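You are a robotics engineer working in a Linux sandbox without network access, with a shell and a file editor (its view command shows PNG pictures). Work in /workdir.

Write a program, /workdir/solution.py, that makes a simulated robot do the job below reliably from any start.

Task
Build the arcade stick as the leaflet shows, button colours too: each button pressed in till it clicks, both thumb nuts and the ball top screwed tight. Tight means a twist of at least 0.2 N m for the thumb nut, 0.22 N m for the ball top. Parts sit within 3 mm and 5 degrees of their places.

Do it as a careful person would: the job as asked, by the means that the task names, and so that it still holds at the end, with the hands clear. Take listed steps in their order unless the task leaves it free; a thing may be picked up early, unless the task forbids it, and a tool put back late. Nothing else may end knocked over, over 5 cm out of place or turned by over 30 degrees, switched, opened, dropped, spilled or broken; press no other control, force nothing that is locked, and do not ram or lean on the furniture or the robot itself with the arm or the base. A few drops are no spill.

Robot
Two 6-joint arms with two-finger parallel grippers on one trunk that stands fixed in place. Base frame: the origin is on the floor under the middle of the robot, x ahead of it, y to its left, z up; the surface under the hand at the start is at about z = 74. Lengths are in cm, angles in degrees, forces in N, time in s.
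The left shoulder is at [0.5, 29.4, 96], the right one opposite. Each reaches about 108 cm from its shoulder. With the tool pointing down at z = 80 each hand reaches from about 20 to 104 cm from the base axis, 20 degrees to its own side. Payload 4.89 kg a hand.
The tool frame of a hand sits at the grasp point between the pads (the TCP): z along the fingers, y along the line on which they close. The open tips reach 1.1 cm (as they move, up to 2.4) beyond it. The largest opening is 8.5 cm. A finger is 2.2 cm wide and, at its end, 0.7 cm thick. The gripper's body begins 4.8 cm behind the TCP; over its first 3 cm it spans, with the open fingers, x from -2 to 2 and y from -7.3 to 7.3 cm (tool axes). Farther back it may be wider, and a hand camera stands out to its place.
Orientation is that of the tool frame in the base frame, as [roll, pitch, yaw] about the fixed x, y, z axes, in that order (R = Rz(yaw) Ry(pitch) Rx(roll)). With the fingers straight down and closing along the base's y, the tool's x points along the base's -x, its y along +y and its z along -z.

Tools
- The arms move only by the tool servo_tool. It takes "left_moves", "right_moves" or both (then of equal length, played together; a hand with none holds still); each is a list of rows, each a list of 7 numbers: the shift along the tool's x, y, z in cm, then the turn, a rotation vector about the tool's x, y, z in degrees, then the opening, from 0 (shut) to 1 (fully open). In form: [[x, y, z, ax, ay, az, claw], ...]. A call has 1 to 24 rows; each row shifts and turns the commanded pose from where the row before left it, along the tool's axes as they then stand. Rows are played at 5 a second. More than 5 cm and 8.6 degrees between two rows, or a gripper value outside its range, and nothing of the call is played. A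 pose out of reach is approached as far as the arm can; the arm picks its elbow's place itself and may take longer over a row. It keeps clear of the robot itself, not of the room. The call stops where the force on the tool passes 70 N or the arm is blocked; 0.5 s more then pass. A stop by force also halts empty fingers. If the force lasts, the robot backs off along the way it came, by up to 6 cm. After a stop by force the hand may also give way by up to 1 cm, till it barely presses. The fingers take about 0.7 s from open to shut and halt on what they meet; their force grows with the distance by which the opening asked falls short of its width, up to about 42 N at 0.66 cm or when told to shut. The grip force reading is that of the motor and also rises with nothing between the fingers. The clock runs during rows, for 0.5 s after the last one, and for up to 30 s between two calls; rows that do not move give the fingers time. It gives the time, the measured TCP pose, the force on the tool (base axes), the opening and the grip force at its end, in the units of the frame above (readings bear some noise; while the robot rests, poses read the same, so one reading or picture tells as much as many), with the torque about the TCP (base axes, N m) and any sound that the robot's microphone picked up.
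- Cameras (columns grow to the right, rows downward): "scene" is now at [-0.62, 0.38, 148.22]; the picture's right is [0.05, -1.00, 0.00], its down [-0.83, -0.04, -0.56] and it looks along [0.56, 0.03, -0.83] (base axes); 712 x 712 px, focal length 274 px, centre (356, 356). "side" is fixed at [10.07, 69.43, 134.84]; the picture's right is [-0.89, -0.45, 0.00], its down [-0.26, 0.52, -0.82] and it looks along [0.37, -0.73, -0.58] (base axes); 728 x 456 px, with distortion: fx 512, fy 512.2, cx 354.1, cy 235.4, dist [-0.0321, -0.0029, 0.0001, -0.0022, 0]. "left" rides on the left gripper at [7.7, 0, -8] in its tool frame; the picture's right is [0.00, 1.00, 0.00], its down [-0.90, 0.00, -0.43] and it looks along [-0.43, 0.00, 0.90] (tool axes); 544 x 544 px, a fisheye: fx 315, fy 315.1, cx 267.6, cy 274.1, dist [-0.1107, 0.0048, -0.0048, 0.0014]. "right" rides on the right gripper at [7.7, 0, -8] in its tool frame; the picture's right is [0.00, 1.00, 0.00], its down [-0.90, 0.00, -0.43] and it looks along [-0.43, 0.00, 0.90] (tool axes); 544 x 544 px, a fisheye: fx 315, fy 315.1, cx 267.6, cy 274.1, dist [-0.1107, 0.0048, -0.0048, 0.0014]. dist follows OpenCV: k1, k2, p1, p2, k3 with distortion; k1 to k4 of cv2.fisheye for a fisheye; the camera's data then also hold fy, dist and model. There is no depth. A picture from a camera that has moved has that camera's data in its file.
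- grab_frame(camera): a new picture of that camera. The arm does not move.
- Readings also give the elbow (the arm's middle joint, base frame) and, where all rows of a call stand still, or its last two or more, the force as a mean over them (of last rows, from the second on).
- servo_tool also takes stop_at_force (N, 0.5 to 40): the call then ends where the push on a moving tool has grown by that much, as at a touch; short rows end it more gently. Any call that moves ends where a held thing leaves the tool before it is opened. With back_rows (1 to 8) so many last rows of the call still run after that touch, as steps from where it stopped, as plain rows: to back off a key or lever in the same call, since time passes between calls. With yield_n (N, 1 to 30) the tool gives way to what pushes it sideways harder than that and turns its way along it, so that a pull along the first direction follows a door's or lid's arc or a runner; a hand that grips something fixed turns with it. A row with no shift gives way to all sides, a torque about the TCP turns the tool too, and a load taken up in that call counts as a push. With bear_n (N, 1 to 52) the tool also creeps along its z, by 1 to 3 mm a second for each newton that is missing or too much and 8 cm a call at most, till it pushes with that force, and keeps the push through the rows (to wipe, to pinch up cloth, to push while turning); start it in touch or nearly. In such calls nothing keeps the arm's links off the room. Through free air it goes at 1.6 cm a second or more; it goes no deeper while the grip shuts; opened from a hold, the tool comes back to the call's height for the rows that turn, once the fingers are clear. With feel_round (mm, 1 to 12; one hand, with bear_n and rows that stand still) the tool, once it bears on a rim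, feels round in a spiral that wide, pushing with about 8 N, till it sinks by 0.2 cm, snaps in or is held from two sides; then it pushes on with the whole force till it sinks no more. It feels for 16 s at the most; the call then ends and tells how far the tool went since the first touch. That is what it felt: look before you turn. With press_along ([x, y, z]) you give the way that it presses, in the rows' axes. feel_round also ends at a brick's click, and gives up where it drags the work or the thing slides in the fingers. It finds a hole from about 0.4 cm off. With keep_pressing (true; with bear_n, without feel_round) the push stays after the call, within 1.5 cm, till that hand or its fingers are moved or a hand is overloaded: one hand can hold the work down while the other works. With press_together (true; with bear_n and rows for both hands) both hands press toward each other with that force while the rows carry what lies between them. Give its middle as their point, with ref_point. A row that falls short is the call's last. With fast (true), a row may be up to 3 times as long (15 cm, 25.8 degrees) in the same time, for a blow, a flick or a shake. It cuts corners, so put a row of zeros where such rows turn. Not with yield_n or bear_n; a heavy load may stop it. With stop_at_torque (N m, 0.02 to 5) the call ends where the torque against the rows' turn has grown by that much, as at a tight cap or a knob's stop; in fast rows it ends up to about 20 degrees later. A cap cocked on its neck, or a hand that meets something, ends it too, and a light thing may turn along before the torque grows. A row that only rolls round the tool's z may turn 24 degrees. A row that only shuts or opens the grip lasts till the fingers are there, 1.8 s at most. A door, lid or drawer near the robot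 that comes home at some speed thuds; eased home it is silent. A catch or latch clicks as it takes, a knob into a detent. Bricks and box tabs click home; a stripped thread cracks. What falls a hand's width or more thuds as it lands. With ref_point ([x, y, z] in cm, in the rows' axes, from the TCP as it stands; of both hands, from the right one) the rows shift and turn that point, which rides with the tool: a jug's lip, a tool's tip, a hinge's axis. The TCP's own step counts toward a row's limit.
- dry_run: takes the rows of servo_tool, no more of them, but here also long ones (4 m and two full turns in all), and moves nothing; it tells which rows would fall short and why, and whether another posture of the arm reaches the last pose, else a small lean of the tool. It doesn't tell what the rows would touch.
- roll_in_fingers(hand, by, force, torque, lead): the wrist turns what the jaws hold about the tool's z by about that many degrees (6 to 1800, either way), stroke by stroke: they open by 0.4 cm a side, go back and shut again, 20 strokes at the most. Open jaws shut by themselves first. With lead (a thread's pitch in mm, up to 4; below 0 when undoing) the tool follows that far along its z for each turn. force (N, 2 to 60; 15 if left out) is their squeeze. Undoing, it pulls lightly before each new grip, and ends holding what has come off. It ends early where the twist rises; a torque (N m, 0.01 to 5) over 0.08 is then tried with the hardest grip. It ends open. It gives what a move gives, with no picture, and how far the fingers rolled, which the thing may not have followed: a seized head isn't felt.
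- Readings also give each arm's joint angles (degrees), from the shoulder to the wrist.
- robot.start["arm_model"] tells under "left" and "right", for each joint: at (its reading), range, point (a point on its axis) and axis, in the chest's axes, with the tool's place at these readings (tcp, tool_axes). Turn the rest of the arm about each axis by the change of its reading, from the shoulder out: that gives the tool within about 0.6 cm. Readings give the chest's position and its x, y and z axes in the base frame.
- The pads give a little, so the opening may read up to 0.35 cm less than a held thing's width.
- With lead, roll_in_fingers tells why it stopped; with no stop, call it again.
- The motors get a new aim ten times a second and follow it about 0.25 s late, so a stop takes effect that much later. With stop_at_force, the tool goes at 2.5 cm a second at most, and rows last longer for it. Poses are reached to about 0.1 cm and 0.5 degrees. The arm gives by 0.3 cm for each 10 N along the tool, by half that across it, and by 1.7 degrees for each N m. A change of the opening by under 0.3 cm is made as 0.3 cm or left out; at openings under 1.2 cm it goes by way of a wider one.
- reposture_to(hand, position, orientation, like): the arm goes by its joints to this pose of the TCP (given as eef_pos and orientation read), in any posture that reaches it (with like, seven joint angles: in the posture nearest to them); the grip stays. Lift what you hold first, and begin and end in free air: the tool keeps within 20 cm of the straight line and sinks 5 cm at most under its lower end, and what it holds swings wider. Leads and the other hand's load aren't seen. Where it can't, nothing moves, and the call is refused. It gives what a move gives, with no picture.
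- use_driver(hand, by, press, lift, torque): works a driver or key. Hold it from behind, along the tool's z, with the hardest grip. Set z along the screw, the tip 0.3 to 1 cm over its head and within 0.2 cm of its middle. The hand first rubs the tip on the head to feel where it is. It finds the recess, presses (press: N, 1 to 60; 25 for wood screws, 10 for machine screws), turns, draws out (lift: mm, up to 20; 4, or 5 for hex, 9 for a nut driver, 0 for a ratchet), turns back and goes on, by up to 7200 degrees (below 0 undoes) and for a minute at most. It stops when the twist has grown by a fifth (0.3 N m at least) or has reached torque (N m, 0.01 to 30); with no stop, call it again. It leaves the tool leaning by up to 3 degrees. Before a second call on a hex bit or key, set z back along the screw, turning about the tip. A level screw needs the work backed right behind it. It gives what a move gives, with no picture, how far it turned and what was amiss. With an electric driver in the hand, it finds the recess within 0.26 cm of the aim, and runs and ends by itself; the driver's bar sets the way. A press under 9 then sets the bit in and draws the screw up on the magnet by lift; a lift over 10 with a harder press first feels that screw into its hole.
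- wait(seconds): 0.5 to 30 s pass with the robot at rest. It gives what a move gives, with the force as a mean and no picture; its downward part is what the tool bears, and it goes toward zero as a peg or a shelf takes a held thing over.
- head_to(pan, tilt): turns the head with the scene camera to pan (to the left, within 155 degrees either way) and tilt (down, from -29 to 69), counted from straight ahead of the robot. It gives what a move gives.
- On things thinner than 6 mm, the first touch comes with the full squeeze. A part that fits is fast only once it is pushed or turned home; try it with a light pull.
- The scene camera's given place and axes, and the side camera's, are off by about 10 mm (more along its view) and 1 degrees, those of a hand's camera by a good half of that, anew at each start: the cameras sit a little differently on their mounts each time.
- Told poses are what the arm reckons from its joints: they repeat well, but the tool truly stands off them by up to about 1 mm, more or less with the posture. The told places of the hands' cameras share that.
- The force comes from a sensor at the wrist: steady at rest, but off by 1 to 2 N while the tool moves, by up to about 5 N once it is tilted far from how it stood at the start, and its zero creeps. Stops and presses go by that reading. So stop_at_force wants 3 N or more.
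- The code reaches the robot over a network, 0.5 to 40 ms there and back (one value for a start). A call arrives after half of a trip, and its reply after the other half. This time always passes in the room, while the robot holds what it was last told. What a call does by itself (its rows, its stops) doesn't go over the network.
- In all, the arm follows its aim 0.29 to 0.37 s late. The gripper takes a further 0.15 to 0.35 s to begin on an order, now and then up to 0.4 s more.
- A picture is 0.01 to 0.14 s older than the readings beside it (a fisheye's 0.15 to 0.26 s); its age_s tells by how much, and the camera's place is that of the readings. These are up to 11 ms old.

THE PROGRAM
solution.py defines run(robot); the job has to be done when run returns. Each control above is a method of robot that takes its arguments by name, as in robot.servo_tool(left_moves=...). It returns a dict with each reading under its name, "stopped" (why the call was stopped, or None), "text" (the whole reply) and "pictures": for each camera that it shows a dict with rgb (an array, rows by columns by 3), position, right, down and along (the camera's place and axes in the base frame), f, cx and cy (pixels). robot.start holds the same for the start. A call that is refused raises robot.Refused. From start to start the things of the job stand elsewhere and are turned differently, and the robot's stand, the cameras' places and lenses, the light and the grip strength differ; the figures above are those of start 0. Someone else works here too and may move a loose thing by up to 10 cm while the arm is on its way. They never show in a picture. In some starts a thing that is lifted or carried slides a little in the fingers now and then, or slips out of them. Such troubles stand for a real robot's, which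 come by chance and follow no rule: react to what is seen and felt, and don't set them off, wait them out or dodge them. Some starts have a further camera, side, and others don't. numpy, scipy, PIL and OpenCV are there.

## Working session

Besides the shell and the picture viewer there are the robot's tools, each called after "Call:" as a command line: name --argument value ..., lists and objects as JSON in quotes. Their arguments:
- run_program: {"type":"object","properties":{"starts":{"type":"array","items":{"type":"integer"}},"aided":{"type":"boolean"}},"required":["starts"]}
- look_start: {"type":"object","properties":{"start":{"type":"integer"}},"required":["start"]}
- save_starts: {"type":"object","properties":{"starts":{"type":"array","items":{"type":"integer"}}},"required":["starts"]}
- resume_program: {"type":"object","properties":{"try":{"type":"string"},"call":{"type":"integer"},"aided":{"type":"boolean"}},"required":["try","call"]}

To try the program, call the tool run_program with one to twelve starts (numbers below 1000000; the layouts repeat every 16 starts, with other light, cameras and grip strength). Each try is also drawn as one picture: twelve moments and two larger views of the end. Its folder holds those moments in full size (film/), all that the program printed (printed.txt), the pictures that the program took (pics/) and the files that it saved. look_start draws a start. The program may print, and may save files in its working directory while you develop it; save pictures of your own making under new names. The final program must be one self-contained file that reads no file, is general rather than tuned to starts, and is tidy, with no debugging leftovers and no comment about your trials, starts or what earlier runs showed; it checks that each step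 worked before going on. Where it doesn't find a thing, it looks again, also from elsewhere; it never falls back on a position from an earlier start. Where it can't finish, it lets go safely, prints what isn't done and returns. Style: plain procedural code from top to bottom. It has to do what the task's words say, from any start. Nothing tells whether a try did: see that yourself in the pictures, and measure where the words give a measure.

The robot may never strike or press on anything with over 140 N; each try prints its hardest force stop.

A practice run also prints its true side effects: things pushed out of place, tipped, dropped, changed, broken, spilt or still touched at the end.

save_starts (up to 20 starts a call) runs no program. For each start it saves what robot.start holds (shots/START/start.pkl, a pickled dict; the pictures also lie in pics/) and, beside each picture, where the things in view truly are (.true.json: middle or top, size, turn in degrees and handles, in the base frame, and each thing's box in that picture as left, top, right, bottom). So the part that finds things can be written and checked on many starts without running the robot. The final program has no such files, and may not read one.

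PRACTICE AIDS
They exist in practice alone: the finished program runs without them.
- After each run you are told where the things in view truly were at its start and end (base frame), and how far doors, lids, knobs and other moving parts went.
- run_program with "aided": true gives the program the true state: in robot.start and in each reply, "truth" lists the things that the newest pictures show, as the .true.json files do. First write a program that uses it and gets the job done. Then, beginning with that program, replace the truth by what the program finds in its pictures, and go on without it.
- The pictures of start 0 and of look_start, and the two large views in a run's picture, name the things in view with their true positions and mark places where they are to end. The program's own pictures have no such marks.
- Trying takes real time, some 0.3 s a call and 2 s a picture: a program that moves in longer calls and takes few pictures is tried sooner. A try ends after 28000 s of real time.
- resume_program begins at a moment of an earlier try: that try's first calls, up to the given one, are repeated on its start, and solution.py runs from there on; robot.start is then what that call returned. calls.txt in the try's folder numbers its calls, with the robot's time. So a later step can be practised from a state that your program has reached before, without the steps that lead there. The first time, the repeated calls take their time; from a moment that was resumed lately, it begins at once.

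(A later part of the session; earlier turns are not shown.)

```bash
cd /workdir && wc -l src/*.py && cat mk.sh && cat src/10_base.py src/20_motion.py
```

```text
  121 src/10_base.py
  157 src/20_motion.py
  216 src/30_camera.py
   90 src/35_flat.py
   47 src/40_blobs.py
  130 src/45_round.py
  239 src/50_bench.py
  215 src/60_handle.py
  259 src/70_steps.py
   50 src/90_run.py
   93 src/dev_hooks.py
 1617 total
#!/bin/sh
# usage: mk.sh [extra.py]  -> lib.py (no hooks) and solution.py (with hooks)
cat src/[1-8]*.py > lib.py
if [ -n "$1" ]; then cat lib.py $1 src/dev_hooks.py > solution.py; else cat src/[1-9]*.py src/dev_hooks.py > solution.py; fi
python3 -m py_compile solution.py
"""Builds the arcade stick of the leaflet. Lengths are in cm, angles in degrees, forces in N."""
from itertools import product
from types import SimpleNamespace

import cv2
import numpy as np
from scipy.optimize import least_squares
from scipy.spatial.transform import Rotation

# ---------------------------------------------------------------- the robot

UP = np.array([0.0, 0.0, 1.0])
DOWN = np.diag([-1.0, 1.0, -1.0])             # tool frame with the fingers straight down
CAMERA_PLACE = np.array([7.7, 0.0, -8.0])     # hand camera, in the tool frame
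CAMERA_LOOK = np.array([-0.432, 0.0, 0.902])
FULL_GAP = 8.5
GIVE = 0.04                                   # how far a pressing hand stays short of its aim, per N
TABLE_HEIGHT = 74.0
HIGH = 30.0                                   # a TCP this far over the tray clears the leaflet too
CRUISE = 12.0                                 # one this far over it clears the kit

# ---------------------------------------------------------------- the kit
# Panel and case share one frame: x to the right, y to the back, z = 0 on the upper face or rim.

TRAY_THICKNESS = 0.6
TRAY_HANDLES = [(x, y) for x in (-38.8, 38.8) for y in np.arange(-10.4, -1.7, 0.7)]
PANEL_THICKNESS = 0.4
PANEL_ON_RAILS = 2.2                          # its upper face over the tray, as delivered
CASE_HEIGHT = 4.7
CASE_HALF = (12.5, 8.0)
LEVER_PLACE = (-7.5, -0.5)
BOARD_PLACE = (4.0, 0.0)
STUDS = [(-10.8, -6.3), (10.8, 6.3)]
PANEL_WEB = (0.1, -1.25)                      # solid panel near its middle
BUTTONS = [("white", (-3.0, 5.7)), ("black", (0.5, 5.7)), ("white", (4.0, 5.7)),
           ("blue", (-1.8, 0.0)), ("red", (2.0, 1.4)), ("yellow", (5.8, 1.4)), ("green", (9.6, 0.6)),
           ("blue", (-1.8, -3.9)), ("red", (2.0, -2.5)), ("yellow", (5.8, -2.5)), ("green", (9.6, -3.3))]
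BUTTON_TOP = 0.79
HOLE_RADIUS = {"white": 1.2, "black": 1.2, "blue": 1.5, "red": 1.5, "yellow": 1.5, "green": 1.5}


# ---------------------------------------------------------------- geometry

def rotation(vector):
    return Rotation.from_rotvec(vector, degrees=True).as_matrix()


def rotation_vector(matrix):
    return Rotation.from_matrix(matrix).as_rotvec(degrees=True)


def spin(yaw):
    return rotation([0, 0, yaw])


def unit(v):
    return v / (np.linalg.norm(v, axis=-1, keepdims=True) + 1e-12)


def wrap(angle, period=360):
    return (angle + period / 2) % period - period / 2


def heading(v):
    return np.degrees(np.arctan2(v[1], v[0]))


def angle_between(a, b):
    return np.degrees(np.arccos(np.clip(unit(a) @ unit(b), -1, 1)))


def swing(a, b):
    """The shortest rotation that takes direction a to direction b, as a rotation vector."""
    axis = np.cross(a, b)
    if np.linalg.norm(axis) < 1e-9:
        axis = np.cross(a, [0.6, 0.8, 0.0])
    return unit(axis) * angle_between(a, b)


def pose(pos, rot):
    return SimpleNamespace(pos=np.array(pos, float), rot=np.array(rot, float))


def point_of(frame, x, y, z=0.0):
    return frame.pos + frame.rot @ [x, y, z]


def seen_from(frame, points):
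    return (points - frame.pos) @ frame.rot


def level_distance(a, b):
    return np.linalg.norm(np.asarray(a)[..., :2] - np.asarray(b)[..., :2], axis=-1)


def tilt_of(frame):
    return angle_between(frame.rot[:, 2], UP)


def level_pose(frame, z):
    return pose([frame.pos[0], frame.pos[1], z], spin(heading(frame.rot[:, 0])))


def compose(a, b):
    return pose(a.pos + a.rot @ b.pos, a.rot @ b.rot)


def inverse(a):
    return pose(-a.rot.T @ a.pos, a.rot.T)


def tool_rotation(yaw, pitch=0.0):
    """Fingers down at this yaw; a positive pitch swings the hand's camera side upward."""
    return spin(yaw) @ rotation([0, pitch, 0]) @ DOWN


def tip_reach(gap):
    """How far the finger tips stand beyond the TCP."""
    return float(np.interp(gap, [1.7, 3.45, 5.13, 6.84, 8.5], [2.42, 2.33, 2.08, 1.7, 1.1]))


# ---------------------------------------------------------------- moving an arm

def require(condition, trouble):
    """Ends the present try at a step if something is amiss."""
    if not condition:
        raise RuntimeError(trouble)


def new_arm(robot, side):
    joint = robot.start["arm_model"][side]["point"][0]
    arm = SimpleNamespace(robot=robot, side=side, base=np.array(joint[:2]), reply=robot.start,
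                          claw=1.0, held=None, popped=False, mount=np.zeros(6), tray=TABLE_HEIGHT + TRAY_THICKNESS)
    arm.aim = tool_pose(arm)
    return arm


def reading(arm, name):
    return arm.reply[f"{arm.side}_{name}"]


def tool_pose(arm):
    rot = Rotation.from_euler("xyz", reading(arm, "orientation"), degrees=True).as_matrix()
    return pose(reading(arm, "eef_pos"), rot)


def natural_yaw(arm, pos):
    """The yaw at which the last joint is in the middle of its range."""
    away = pos[:2] - arm.base
    offset = np.degrees(np.arcsin(min(1.0, 13.3 / np.linalg.norm(away))))
    return heading(away) + (offset if arm.side == "left" else -offset)


def yaw_and_lean(arm, tool):
    lean = swing(-UP, tool.rot[:, 2])
    yaw = heading(-(rotation(-lean) @ tool.rot)[:, 0])
    middle = natural_yaw(arm, tool.pos)
    return middle + wrap(yaw - middle), lean


def path(arm, start, end, step=4.8, turn_step=8.4):
    """Poses along a straight way, a row apart; the wrist turns the way that keeps it in range."""
    (yaw0, lean0), (yaw1, lean1) = yaw_and_lean(arm, start), yaw_and_lean(arm, end)
    turn = abs(yaw1 - yaw0) + np.linalg.norm(lean1 - lean0)
    count = max(1, int(np.ceil(max(np.linalg.norm(end.pos - start.pos) / step, turn / turn_step))))
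    return [pose(start.pos + s * (end.pos - start.pos),
                 rotation(lean0 + s * (lean1 - lean0)) @ tool_rotation(yaw0 + s * (yaw1 - yaw0)))
            for s in np.arange(1, count + 1) / count]


def rows_for(start, poses, claw):
    rows = []
    for target in poses:
        step = compose(inverse(start), target)
        rows.append([*step.pos.tolist(), *rotation_vector(step.rot).tolist(), float(claw)])
        start = target
    return rows


def reaches(arm, *corners):
    """Whether the arm can go through these poses, one after the other."""
    poses = [arm.aim]
    for corner in corners:
        poses += path(arm, poses[-1], corner, 30, 60)
    rows = rows_for(arm.aim, poses[1:], arm.claw)
    return "every row is in reach" in arm.robot.dry_run(**{f"{arm.side}_moves": rows})["text"]


def play(arm, poses, **options):
    """Leads the tool through the poses. Returns False if it was stopped on the way."""
    for first in range(0, len(poses), 24):
        part = poses[first:first + 24]
        rows = rows_for(arm.aim, part, arm.claw)
        arm.reply = arm.robot.servo_tool(**{f"{arm.side}_moves": rows}, **options)
        arm.popped |= "pop" in arm.reply["text"].partition("heard")[2].split("\n")[0]
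        if arm.reply["stopped"]:
            now = tool_pose(arm)
            nearest = min([arm.aim] + part, key=lambda p: np.linalg.norm(rotation_vector(p.rot.T @ now.rot)))
            arm.aim = pose(now.pos, nearest.rot)
            return False
        arm.aim = part[-1]
    return True


def move(arm, *targets, gap=None, step=4.8):
    """Moves through free air and comes to rest; the last bit is slow, which makes it exact."""
    if gap is not None:
        arm.claw = gap / FULL_GAP
    for corners in (targets, targets[-1:]):
        poses, start = [], arm.aim
        for corner in corners:
            *way, end = path(arm, start, corner, step)
            back = (way[-1] if way else start).pos - end.pos
            if np.linalg.norm(back) > 0.6:
                way.append(pose(end.pos + 0.3 * unit(back), end.rot))
            poses += way + [end]
            start = end
        arrived = play(arm, poses + [end])
        now = tool_pose(arm)
        drift = rotation_vector(now.rot @ arm.aim.rot.T)
        arm.aim = pose(now.pos, rotation(drift * (0.4 if np.linalg.norm(drift) < 1 else 1)) @ arm.aim.rot)
        check_grip(arm)
        require(arrived, "the hand was stopped on its way")
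        if np.linalg.norm(now.pos - end.pos) < 0.3 and np.linalg.norm(drift) < 1:
            return
    require(np.linalg.norm(now.pos - end.pos) < 0.6 and np.linalg.norm(drift) < 2, "the hand did not get to its place")


def check_grip(arm):
    held = arm.held
    if held and reading(arm, "finger_gap") < held.width - 0.5:
        arm.held = None
        require(False, f"the {held.shape.name} slipped out of the fingers")


def at_height(tool, z):
    return pose([tool.pos[0], tool.pos[1], z], tool.rot)


def travel(arm, target, height, **options):
    """Goes up to this height at least, across, and down to the target."""
    height = max(height, target.pos[2])
    corners = [at_height(arm.aim, height)] if arm.aim.pos[2] < height - 0.3 else []
    corners += [at_height(target, height)] if target.pos[2] < height - 0.3 else []
    move(arm, *corners, target, **options)


def feel_down(arm, z, force=4, step=0.25):
    """Goes slowly down to z or to a touch, and returns the height of the TCP."""
    play(arm, path(arm, arm.aim, at_height(arm.aim, z), step), stop_at_force=force)
    check_grip(arm)
    return tool_pose(arm).pos[2]


def press(arm, force, rows=3, **options):
    """Pushes down with this force and returns the height of the TCP."""
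    play(arm, [arm.aim] * rows, bear_n=force, press_along=(-UP @ arm.aim.rot).tolist(), **options)
    now = tool_pose(arm)
    arm.aim = pose(now.pos - GIVE * abs(reading(arm, "contact_force")[2]) * UP, arm.aim.rot)
    check_grip(arm)
    return now.pos[2]


def set_gap(arm, gap):
    arm.claw = gap / FULL_GAP
    play(arm, [arm.aim])
    return reading(arm, "finger_gap")


def touch_height(arm, spot, margin):
    """Feels with the shut finger tips how high the surface near this spot is."""
    tool = pose(spot + tip_reach(0) * UP, arm.aim.rot)
    move(arm, at_height(tool, max(arm.aim.pos[2], tool.pos[2] + margin)), gap=0)
    set_gap(arm, 0)
    move(arm, at_height(tool, tool.pos[2] + margin))
    return feel_down(arm, tool.pos[2] - min(margin, 1.2), 3, 0.2) - tip_reach(0)
```

```bash
cd /workdir && cat src/60_handle.py
```

```text
# ---------------------------------------------------------------- taking, carrying, putting down

LEAN_DOWN, LEAN_UP = -30, 60                  # the pitches between which the hand clears the tray


def grip_option(tool, width, cost=0.0, end=None):
    """A way to take a part. end is the tool's pitch for setting it down, if that is to follow."""
    return SimpleNamespace(pos=tool.pos, rot=tool.rot, width=width, cost=cost, end=end)


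def approach(arm, tool):
    return at_height(tool, max(arm.tray + CRUISE - 1, tool.pos[2] + 5))


def choose_grip(arm, bench, options):
    """The grip and the opening that keep the hand clearest of everything else."""
    points = obstacles(arm, bench)

    def merit(choice):
        tool, gap = choice
        turn = abs(yaw_and_lean(arm, tool)[0] - natural_yaw(arm, tool.pos))
        clear = room(points, tool, gap)
        return min(clear, 0.7) - 1.5 * (clear < 0.05) - 3 * (turn > 160) - turn / 600 - tool.cost + 0.4 * (gap - tool.width)

    choices = [(tool, tool.width + extra) for tool in options if off_the_wall(bench, tool) for extra in (1.4, 0.7)]
    for tool, gap in sorted(choices, key=merit, reverse=True):
        if reaches(arm, approach(arm, tool), tool):
            return tool, gap
    require(False, "the part is out of reach")


def grasp(arm, bench, shape, part, tool, gap, hang):
    """Lowers the open fingers round the part and shuts them. hang is how far the part or the
    fingers reach below the TCP."""
    travel(arm, approach(arm, tool), arm.tray + CRUISE - 1, gap=gap)
    if feel_down(arm, tool.pos[2], 5, 0.5) > tool.pos[2] + 0.35:
        tips = [point_of(tool_pose(arm), x, side * (gap / 2 + 0.4), tip_reach(gap)) for x in (-1, 0, 1) for side in (-1, 1)]
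        bench.snags = np.vstack([bench.snags, tips])
        require(False, f"a finger met something beside the {shape.name}")
    shut = set_gap(arm, 0)
    require(abs(shut - tool.width) < 0.4, f"the fingers did not shut on the {shape.name}")
    bench.snags = np.empty((0, 3))
    grip = compose(inverse(tool_pose(arm)), part)
    arm.held = SimpleNamespace(pos=grip.pos, rot=grip.rot, shape=shape, width=shut, gap=gap, hang=hang, home=arm.aim)
    away = min((part.pos - point_of(bench.case, *handle) for handle in TRAY_HANDLES), key=np.linalg.norm) * [1, 1, 0]
    if np.linalg.norm(away) < tool.width / 2 + 1.2 and shape is not PANEL:
        move(arm, pose(arm.aim.pos + 0.2 * UP + 0.8 * unit(away), arm.aim.rot))


def carry(arm, bench, target):
    """Takes the held part to a tool pose, just over whatever is on the way."""
    points, way = obstacles(arm, bench), np.linspace(arm.aim.pos, target.pos, 25)
    spread = 14 if arm.held.shape is PANEL else 5.5
    below = points[(level_distance(points[:, None], way).min(1) < spread) & (points[:, 2] < arm.tray + 9.5)]
    travel(arm, target, below[:, 2].max(initial=arm.tray + 2) + 1.5 + arm.held.hang, step=3.0)


def release(arm, gap):
    """Opens the fingers and lifts the hand straight off."""
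    arm.held = None
    set_gap(arm, gap)
    move(arm, at_height(arm.aim, max(arm.tray + CRUISE, arm.aim.pos[2] + 4)))


def put_down(arm, bench):
    """Sets the held part down at its home."""
    home = arm.held.home
    carry(arm, bench, at_height(home, home.pos[2] + 1.5))
    feel_down(arm, home.pos[2] - 0.9, 3, 0.2)
    bench.hints = [compose(tool_pose(arm), arm.held).pos]
    release(arm, arm.held.gap)


def grip_at(part, rot, depth, floor):
    """The tool pose with the finger tips this far beyond the part's middle, but over the floor."""
    tip = tip_reach(2 * part.shape.radius)
    tool = pose(part.pos - (tip - depth) * rot[:, 2], rot)
    corners = [point_of(tool, x, y * (part.shape.radius + 1.3), tip) for x in (-1.12, 1.12) for y in (-1, 1)]
    return at_height(tool, tool.pos[2] + max(0, floor - min(corner[2] for corner in corners)))


def work_spot(arm, bench):
    """A free place on the tray before the case, where the hand can lean both ways along its front."""
    points, choices = obstacles(arm, bench), []
    for x, y, turn in product(range(10, -14, -2), (-16, -17.5, -14.5), (90, -90)):
        spot, yaw = point_of(bench.case, x, y, -CASE_HEIGHT), facing(bench) + turn
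        rots = [tool_rotation(yaw, pitch) for pitch in (LEAN_DOWN, 0, LEAN_UP)]
        tools = [pose(spot + 1.4 * UP - 2 * rot[:, 2], rot) for rot in rots]
        clear = min([1.2, level_distance(points, spot).min() - 3] + [room(points, tool, 4.8) for tool in tools])
        choices.append((clear, spot, yaw, tools))
    for _, spot, yaw, tools in sorted(choices, key=lambda choice: -choice[0]):
        if reaches(arm, *[at_height(tool, arm.tray + CRUISE + 1) for tool in tools], tools[-1]):
            return spot, yaw
    require(False, "there is no place to set a part down")


def resting_pose(held, rot, spot):
    """The tool pose, turned as rot, in which the held round part rests at the spot."""
    middle = spot + resting_height(held.shape, (rot @ held.rot)[:, 2]) * UP
    return pose(middle - rot @ held.pos, rot)


def set_home_upright(arm, bench):
    """Makes the work spot the place where the held round part is to be set down, upright."""
    spot, yaw = work_spot(arm, bench)
    lean = swing((tool_rotation(yaw) @ arm.held.rot)[:, 2], UP)
    arm.held.home = resting_pose(arm.held, rotation(unit(lean) * min(np.linalg.norm(lean), 35)) @ tool_rotation(yaw), spot)


def stand_up(arm, bench, part):
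    """Takes a part that is tilted, lying or hard to reach to the work spot and turns it toward upright
    on the way. Where the hand has no room to lean, the part is only laid there, ready for the next turn."""
    axis, tilt, width = part.rot[:, 2], tilt_of(part), 2 * part.shape.radius
    floor = max(part.ground, arm.tray if tilt < 55 else 0) + 0.12
    options = []
    if tilt < 24:
        for yaw, pitch in product(range(0, 360, 15), (0, 18)):
            grip = grip_at(part, rotation(swing(UP, axis)) @ tool_rotation(yaw, pitch), max(part.shape.depth, 0.2), floor)
            options.append(grip_option(grip, width, pitch / 40, pitch))
    else:
        turn = min(90, tilt if tilt < 105 else tilt - 90)
        shallow = max(floor, point_of(part, 0, 0, part.shape.waist)[2] - 0.35)
        for side, (lowest, cost) in product((1, -1), [(floor, 0.0), (shallow, 0.8)]):
            yaw = heading(-side * axis)
            first = min(0, max(LEAN_DOWN, 50 - turn)) if side > 0 else 0
            if LEAN_DOWN <= first + side * turn <= LEAN_UP:
                grip = grip_at(part, tool_rotation(yaw, first), 0.45 if first + side * turn > 45 else 0.7, lowest)
                options.append(grip_option(grip, width, cost, first + side * turn))
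            for pitch in (0, 18, -18):
                options.append(grip_option(grip_at(part, tool_rotation(yaw, pitch), 0.7, lowest), width,
                                           cost + (1.0 if tilt > 45 else 0.3) + abs(pitch) / 40, pitch))
    tool, gap = choose_grip(arm, bench, options)
    grasp(arm, bench, part.shape, part, tool, gap, 4.3)
    spot, yaw = work_spot(arm, bench)
    if tilt >= 24 and (tool_rotation(0, tool.end) @ arm.held.rot)[0, 2] > 0:
        yaw -= 180
    arm.held.home = resting_pose(arm.held, tool_rotation(yaw, tool.end), spot)
    put_down(arm, bench)


def fetch_round(arm, bench, shape, colour):
    """Finds the part, stands it up if need be, and takes it upright."""
    for _ in range(5):
        part = find_round(arm, bench, shape, colour)
        grip = pose(part.pos + UP, tool_rotation(natural_yaw(arm, part.pos)))
        if tilt_of(part) < 1 and reaches(arm, approach(arm, grip), grip):
            break
        stand_up(arm, bench, part)
    require(tilt_of(part) < 1, f"the {shape.name} would not stand up")
    floor = part.ground + (-0.1 if shape is WASHER else 0.12)
    tool, gap = choose_grip(arm, bench, [grip_option(grip_at(part, tool_rotation(yaw), shape.depth, floor), 2 * shape.radius)
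                                         for yaw in range(0, 360, 10)])
    hang = max(tool.pos[2] - part.pos[2] + shape.half, tip_reach(2 * shape.radius))
    grasp(arm, bench, shape, part, tool, gap, hang)
    arm.held.pos[1] = 0
    if abs(part.ground - arm.tray) > 0.3:
        set_home_upright(arm, bench)


def flat_grips(shape, part):
    """The ways to take the lever unit or the board. By the ends of its long header, the board can
    only be set down elsewhere."""
    if shape is LEVER:
        grips = [((0, 0, -1.4), turn, 5.3, 0) for turn in (0, 90, 180, 270)]
    else:
        grips = [((x, 0, 0), turn, 3.6, abs(x) / 8) for x in (0, -0.8, 0.8, -1.6, 1.6) for turn in (0, 180)]
        grips += [((0, y, 0.2), turn, 5.46, 1.0) for y in (-0.5, -1.4) for turn in (90, 270)]
    options = []
    for (tips, turn, width, cost), pitch in product(grips, (0, 15, -15)):
        rot = tool_rotation(turn, pitch)
        grip = pose(tips + abs(pitch) / 60 * UP - tip_reach(width) * rot[:, 2], rot)
        options.append(grip_option(compose(part, grip), width, cost + abs(pitch) / 5, pitch if cost >= 1 else None))
    return options


def fetch_flat(arm, bench, shape, near):
    """Finds the lever unit or the board, first near this place before the case, and takes it."""
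    for _ in range(3):
        places = bench.hints + [point_of(bench.case, x, y) for x, y in [near] + LEFT_PLACES]
        bench.hints = []
        part = find_in_view(arm, shape, places, CRUISE + 1, facing(bench), lambda pos: over_case(bench, pos))
        part = fit_flat(look_closely(arm, bench, part.pos), shape, part, [0.4, 0.4, 0.3, 3, 3, 3])
        require(part.support > shape.least - 0.1, f"the {shape.name} has been moved")
        bench.blobs = [blob for blob in bench.blobs if np.any(np.abs(seen_from(part, blob.pos)[:2]) > shape.size + 0.7)]
        if tilt_of(part) < 3:
            part = level_pose(part, part.pos[2])
        tool, gap = choose_grip(arm, bench, flat_grips(shape, part))
        grasp(arm, bench, shape, part, tool, gap, tool.pos[2] - part.pos[2] + shape.height)
        if tool.end is None:
            return
        spot, yaw = work_spot(arm, bench)
        rot = tool_rotation(yaw, tool.end)
        arm.held.home = pose(spot + shape.height * UP - rot @ arm.held.pos, rot)
        put_down(arm, bench)
    require(False, f"the {shape.name} is hemmed in")


def held_over(arm, frame):
    """The tool pose that brings the held part into this pose."""
    return compose(frame, inverse(arm.held))


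def insert(arm, goal, enough, force, spiral, touch=3):
    """Lowers the held part to the goal. If it stops above enough, the hand feels for the way in.
    Both are heights of the part. Returns the height that it reached."""
    drop = -(arm.aim.rot @ arm.held.pos)[2]
    height = feel_down(arm, goal + drop, touch, 0.2) - drop
    if height > enough:
        height = press(arm, force, feel_round=spiral) - drop
    require(height < enough, f"the {arm.held.shape.name} did not go in")
    if height < goal - 0.3:
        move(arm, at_height(arm.aim, goal + drop))
    return height
```

```bash
cd /workdir && cat src/70_steps.py
```

```text
# ---------------------------------------------------------------- the steps of the leaflet

def note_fitted(bench, place, radius, top):
    bench.fitted.append(SimpleNamespace(place=place, radius=radius, top=top))


def get_bearings(arm, bench):
    """Finds the panel and the case, and calibrates the hand's camera on the panel."""
    places = [(52, 26), (52, 4), (52, -8), (68, 16), (38, 16)]
    bench.panel = calibrate(arm, find_in_view(arm, PANEL, places, HIGH, 0))
    arm.tray = bench.panel.pos[2] - PANEL_ON_RAILS
    case = find_in_view(arm, CASE, places[1:] + places[:1], HIGH, 0)
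    case = find_in_view(arm, CASE, [case.pos], CRUISE + 7, heading(case.rot[:, 1]))
    bench.case = level_pose(case, arm.tray + CASE_HEIGHT)


def see_case(arm, bench, view):
    fit = fit_flat([view], CASE, bench.case, [0.3, 0.3, 0.08, 0.2, 0.2, 1], covered=[(f.place, 4) for f in bench.fitted[2:]])
    if fit.support < 0.45:
        fit = find_flat(view, CASE, bench.case.pos, 11, heading(bench.case.rot[:, 0]) + np.arange(-30, 31, 3))
    require(fit, "the case is not where it was")
    bench.case = level_pose(fit, fit.pos[2])


def fit_held(view, edges_of, expected, pivot, turns, contrast):
    """The pose of a held part: as expected, slid down in the fingers or swung round the line between
    them, which lies pivot over its frame."""
    fits = [fit_edges([view], edges_of, at_height(expected, expected.pos[2] - slide), [0.05, 0.05, 0.2, *turns],
                      (6, 4, 3, 2, 2), contrast) for slide in (0.3, 0.6, 0.9, 1.2)]
    fits = [fit for fit in fits if expected.pos[2] - fit.pos[2] > 0.2]
    fits.append(fit_edges([view], edges_of, expected, [0.2, 0.2, 0.08, *turns], (9, 6, 4, 3, 2, 2), contrast))
    for angle in (-42, -28, -14, 14, 28, 42):
        turn = rotation(angle * view.tool.rot[:, 1])
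        start = pose(expected.pos + pivot * (UP - turn[:, 2]), turn @ expected.rot)
        fits.append(fit_edges([view], edges_of, start, [0.2, 0.2, 0.1, 6, 6, turns[2]], (6, 4, 3, 2, 2), contrast))
    return max(fits, key=lambda fit: fit.support - 0.1 * (tilt_of(fit) > 5))


def see_held_flat(arm, view):
    """Measures how the flat part sits in the fingers."""
    shape, expected = arm.held.shape, compose(view.tool, arm.held)
    if shape is PANEL:
        fit = find_flat(view, PANEL, expected.pos, 1.5, heading(expected.rot[:, 0]) + np.arange(-10, 11, 2))
    else:
        fit = fit_held(view, flat_edges(shape), expected, 0, [1.5, 1.5, 1], 8)
    require(fit and fit.support > 0.5 and tilt_of(fit) < 12, f"the {shape.name} has shifted in the fingers")
    grip = compose(inverse(view.tool), fit)
    arm.held.pos, arm.held.rot = grip.pos, grip.rot


def mount_in_case(arm, bench, shape):
    """Step 2: the lever unit into its frame, or the board onto its pins."""
    place, seat = (LEVER_PLACE, -0.88) if shape is LEVER else (BOARD_PLACE, -3.33)
    fetch_flat(arm, bench, shape, (place[0] - 1.5, -16))
    turn = heading(bench.case.rot.T @ tool_rotation(facing(bench)) @ arm.held.rot[:, 0])

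    def seated(lift):
        return compose(bench.case, pose([*place, seat + lift], spin(90 * round(turn / 90) if shape is LEVER else 0)))

    carry(arm, bench, held_over(arm, seated(2.2)))
    for lift in (2.2, 1.4):
        view = look(arm)
        see_case(arm, bench, view)
        see_held_flat(arm, view)
        move(arm, held_over(arm, seated(lift - 0.2)))
    insert(arm, seated(-0.3).pos[2], seated(0.25).pos[2], 8, 2.5)
    press(arm, 10)
    release(arm, arm.held.width + 1.0)
    move(arm, at_height(arm.aim, arm.tray + CRUISE + 0.5), gap=FULL_GAP)
    view = look(arm)
    see_case(arm, bench, view)
    fit = fit_flat([view], shape, seated(0), [0.3, 0.3, 0.2, 2, 2, 2])
    require(fit.support > 0.6 and np.linalg.norm(fit.pos - seated(0).pos) < 0.3, f"the {shape.name} is not seated")
    if shape is LEVER:
        bench.shaft = seen_from(bench.case, fit.pos)[:2]
        note_fitted(bench, LEVER_PLACE, 0.7, 3.7)


def mount_panel(arm, bench):
    """Step 3. The fingers go into two of its holes and pinch what lies between them."""
    grips = [pose([2, 0.7, 1.15], tool_rotation(turn)) for turn in (100.4, -79.6)]

    def seated(lift):
        return pose(bench.case.pos + (PANEL_THICKNESS + lift) * UP, bench.case.rot)

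    def turn_needed(grip):
        tools = [compose(frame, grip) for frame in (bench.panel, bench.case)]
        return max(abs(yaw_and_lean(arm, tool)[0] - natural_yaw(arm, tool.pos)) for tool in tools)

    grip = min(grips, key=turn_needed)
    travel(arm, compose(seated(6), grip), arm.tray + CRUISE, gap=FULL_GAP)
    see_case(arm, bench, look(arm))
    places = [compose(bench.panel, grip).pos] + [point_of(bench.case, x, y) for x, y in LEFT_PLACES]
    bench.panel = find_in_view(arm, PANEL, places, CRUISE, heading(-compose(bench.panel, grip).rot[:, 0]))
    grasp(arm, bench, PANEL, bench.panel, grip_option(compose(bench.panel, grip), 4.85), 7.0, 2.2)
    move(arm, at_height(arm.aim, arm.aim.pos[2] + 3), step=1.5)
    rails = bench.panel
    see_held_flat(arm, look(arm))
    arm.held.home = held_over(arm, rails)
    carry(arm, bench, held_over(arm, seated(5)))
    for lift in (2.4, 1.9):
        see_held_flat(arm, look(arm))
        move(arm, held_over(arm, seated(lift)), step=1.5)
    insert(arm, seated(-0.3).pos[2], seated(0.25).pos[2], 8, 2)
    press(arm, 8)
    see_held_flat(arm, look(arm))
    panel = compose(tool_pose(arm), arm.held)
    require(abs(panel.pos[2] - seated(0).pos[2]) < 0.25 and tilt_of(panel) < 1.2, "the top panel is not down on the case")
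    release(arm, 6.8)
    bench.panel, bench.closed = level_pose(panel, panel.pos[2]), True


def take_over(arm, bench):
    """The second arm calibrates its camera on the closed case and surveys the loose parts."""
    travel(arm, pose(bench.panel.pos + 14 * UP, tool_rotation(facing(bench))), arm.tray + HIGH, gap=FULL_GAP)
    panel = calibrate(arm, bench.panel)
    require(tilt_of(panel) < 1.2, "the top panel is not level")
    arm.tray = panel.pos[2] - PANEL_THICKNESS - CASE_HEIGHT
    set_panel(bench, panel)
    survey(arm, bench, SURVEYS[0])


def set_panel(bench, fit):
    bench.panel = level_pose(fit, fit.pos[2])
    bench.case = level_pose(fit, fit.pos[2] - PANEL_THICKNESS)


def see_panel(arm, bench, views):
    covered = [(thing.place, thing.radius + 0.1) for thing in bench.fitted]
    start = level_pose(bench.panel, arm.tray + CASE_HEIGHT + PANEL_THICKNESS)
    fit = fit_flat(views, PANEL, start, [0.3, 0.3, 0.08, 0.2, 0.2, 1], covered=covered)
    if fit.support < 0.5:
        fit = find_flat(views[0], PANEL, start.pos, 11, heading(start.rot[:, 0]) + np.arange(-30, 31, 3), covered)
    require(fit, "the case is not where it was")
    set_panel(bench, fit)


def see_on_panel(arm, bench, shape, place, height):
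    """Looks at an upright part that should have its middle this high over a place of the panel."""
    views = look_closely(arm, bench, point_of(bench.panel, *place))
    see_panel(arm, bench, views)
    fit = fit_edges(views, round_edges(shape), pose(point_of(bench.panel, *place, height), np.eye(3)),
                    [0.2, 0.2, 0.02 if shape is SHAFT else 0.2, 0, 0, 0], (5, 4, 3, 2, 2), 6)
    fit.pos = seen_from(bench.panel, fit.pos)
    return fit


def line_up(arm, bench, place, height):
    """Brings the held round part exactly over a place of the panel, its middle at this height.
    One picture shows both, so the errors of the arm and of the camera cancel."""
    held, rot = arm.held, tool_rotation(facing(bench))
    carry(arm, bench, pose(point_of(bench.panel, *place, height + 0.8) - rot @ held.pos, rot))
    view = look(arm)
    see_panel(arm, bench, [view])
    expected = pose(compose(view.tool, held).pos, np.eye(3))
    fit = fit_held(view, round_edges(held.shape), expected, held.shape.waist, [4, 4, 0], 5)
    if fit.support > 0.42:
        held.pos = seen_from(view.tool, fit.pos)
        if tilt_of(fit) > 6 and held.shape is not BALL:
            held.rot = view.tool.rot.T @ fit.rot
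            set_home_upright(arm, bench)
            require(False, f"the {held.shape.name} sits askew in the fingers")
    move(arm, pose(point_of(bench.panel, *place, height) - arm.aim.rot @ held.pos, arm.aim.rot))


def screw_on(arm, bench, shape, colour, place, caught, home, torque):
    """Sets a threaded part on its stud and turns it tight. caught and home are the heights of its
    middle over the panel when it sits on the stud's tip and when it is screwed down."""
    fetch_round(arm, bench, shape, colour)
    line_up(arm, bench, place, caught + 0.9)
    level = bench.panel.pos[2]
    insert(arm, level + caught - 0.4, level + caught + 0.2, 6, 2)
    press(arm, 6)
    arm.held = None
    for _ in range(5):
        arm.reply = arm.robot.roll_in_fingers(hand=arm.side, by=1800, force=15, torque=torque, lead=1.0)
        arm.aim = tool_pose(arm)
        arm.claw = reading(arm, "finger_gap") / FULL_GAP
        if "stopped:" in arm.reply["text"]:
            break
    tight = "torque asked for" in arm.reply["text"]
    bench.hints = [arm.aim.pos]
    release(arm, 2 * shape.radius + 1.2)
    require(tight, f"the {shape.name} did not get tight")
    move(arm, pose(arm.aim.pos, tool_rotation(facing(bench))))
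    top = point_of(bench.panel, *place, home + shape.profile[-1, 0])
    off = touch_height(arm, top, 1.0) - top[2]
    move(arm, at_height(arm.aim, arm.aim.pos[2] + 3))
    require(abs(off) < 0.25, f"the {shape.name} is not screwed home")
    note_fitted(bench, place, shape.radius, home + shape.profile[-1, 0])


def press_button(arm, bench, place, height, forces):
    """Presses on a button till it clicks. Returns how far its top stays over this height."""
    top = point_of(bench.panel, *place, height)
    move(arm, at_height(arm.aim, max(arm.aim.pos[2], top[2] + tip_reach(0) + 2.2)))
    off = touch_height(arm, top, 1.6) - top[2]
    for force in forces if -0.3 < off < 1.0 else ():
        off = press(arm, force) - tip_reach(0) - top[2]
        if "snap" in arm.reply["text"] or "click" in arm.reply["text"]:
            break
    move(arm, at_height(arm.aim, arm.aim.pos[2] + 2.5))
    return off


def press_all_buttons(arm, bench):
    """Makes sure that the work on its neighbours has loosened no button."""
    for button in bench.fitted:
        if any(button.place == place for _, place in BUTTONS):
            require(abs(press_button(arm, bench, button.place, button.top, [28])) < 0.2, "a button has come out")
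    arm.popped = False


def mount_button(arm, bench, colour, place):
    """Steps 5 to 7: starts the button in its hole, lets it drop and presses it till it clicks."""
    shape = BIG_BUTTON if HOLE_RADIUS[colour] > 1.3 else SMALL_BUTTON
    if not bench.started:
        fetch_round(arm, bench, shape, colour)
        line_up(arm, bench, place, shape.half + 0.9)
        insert(arm, bench.panel.pos[2] + shape.half - 0.6, bench.panel.pos[2] + shape.half - 0.4, 3, 3, touch=8)
        arm.held, bench.started = None, True
        set_gap(arm, 2 * shape.radius + 0.8)
    bench.hints = [point_of(bench.panel, *place)]
    off = press_button(arm, bench, place, BUTTON_TOP, (14, 28, 40))
    bench.started = abs(off) < 0.2
    require(bench.started, "the button did not click in")
    if arm.popped:
        press_all_buttons(arm, bench)
    note_fitted(bench, place, shape.radius, BUTTON_TOP)


def mount_sleeve(arm, bench):
    """Step 8."""
    shaft = see_on_panel(arm, bench, SHAFT, bench.shaft, 1.85)
    if shaft.support > SHAFT.least:
        bench.shaft = shaft.pos[:2]
    fetch_round(arm, bench, SLEEVE, "black")
    line_up(arm, bench, bench.shaft, 5.7)
    level = bench.panel.pos[2]
    insert(arm, level + 1.1, level + 3.0, 6, 2)
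    release(arm, 2.6)
    sleeve = see_on_panel(arm, bench, SLEEVE, bench.shaft, 1.1)
    require(sleeve.support > 0.35 and abs(sleeve.pos[2] - 1.1) < 0.3, "the sleeve is not down on the shaft")


def mount_washer(arm, bench):
    """Step 9."""
    sleeve = see_on_panel(arm, bench, SLEEVE, bench.shaft, 1.1)
    place = sleeve.pos[:2] if sleeve.support > 0.35 else bench.shaft
    fetch_round(arm, bench, WASHER, "black")
    line_up(arm, bench, place, 4.3)
    level = bench.panel.pos[2]
    insert(arm, level + 0.65, level + 1.8, 4, 1.5)
    release(arm, 4.9)
    washer = see_on_panel(arm, bench, WASHER, place, 0.1)
    require(washer.support > 0.45 and washer.pos[2] < 0.35, "the washer is not down on the panel")
    note_fitted(bench, LEVER_PLACE, WASHER.radius, 0.2)
```

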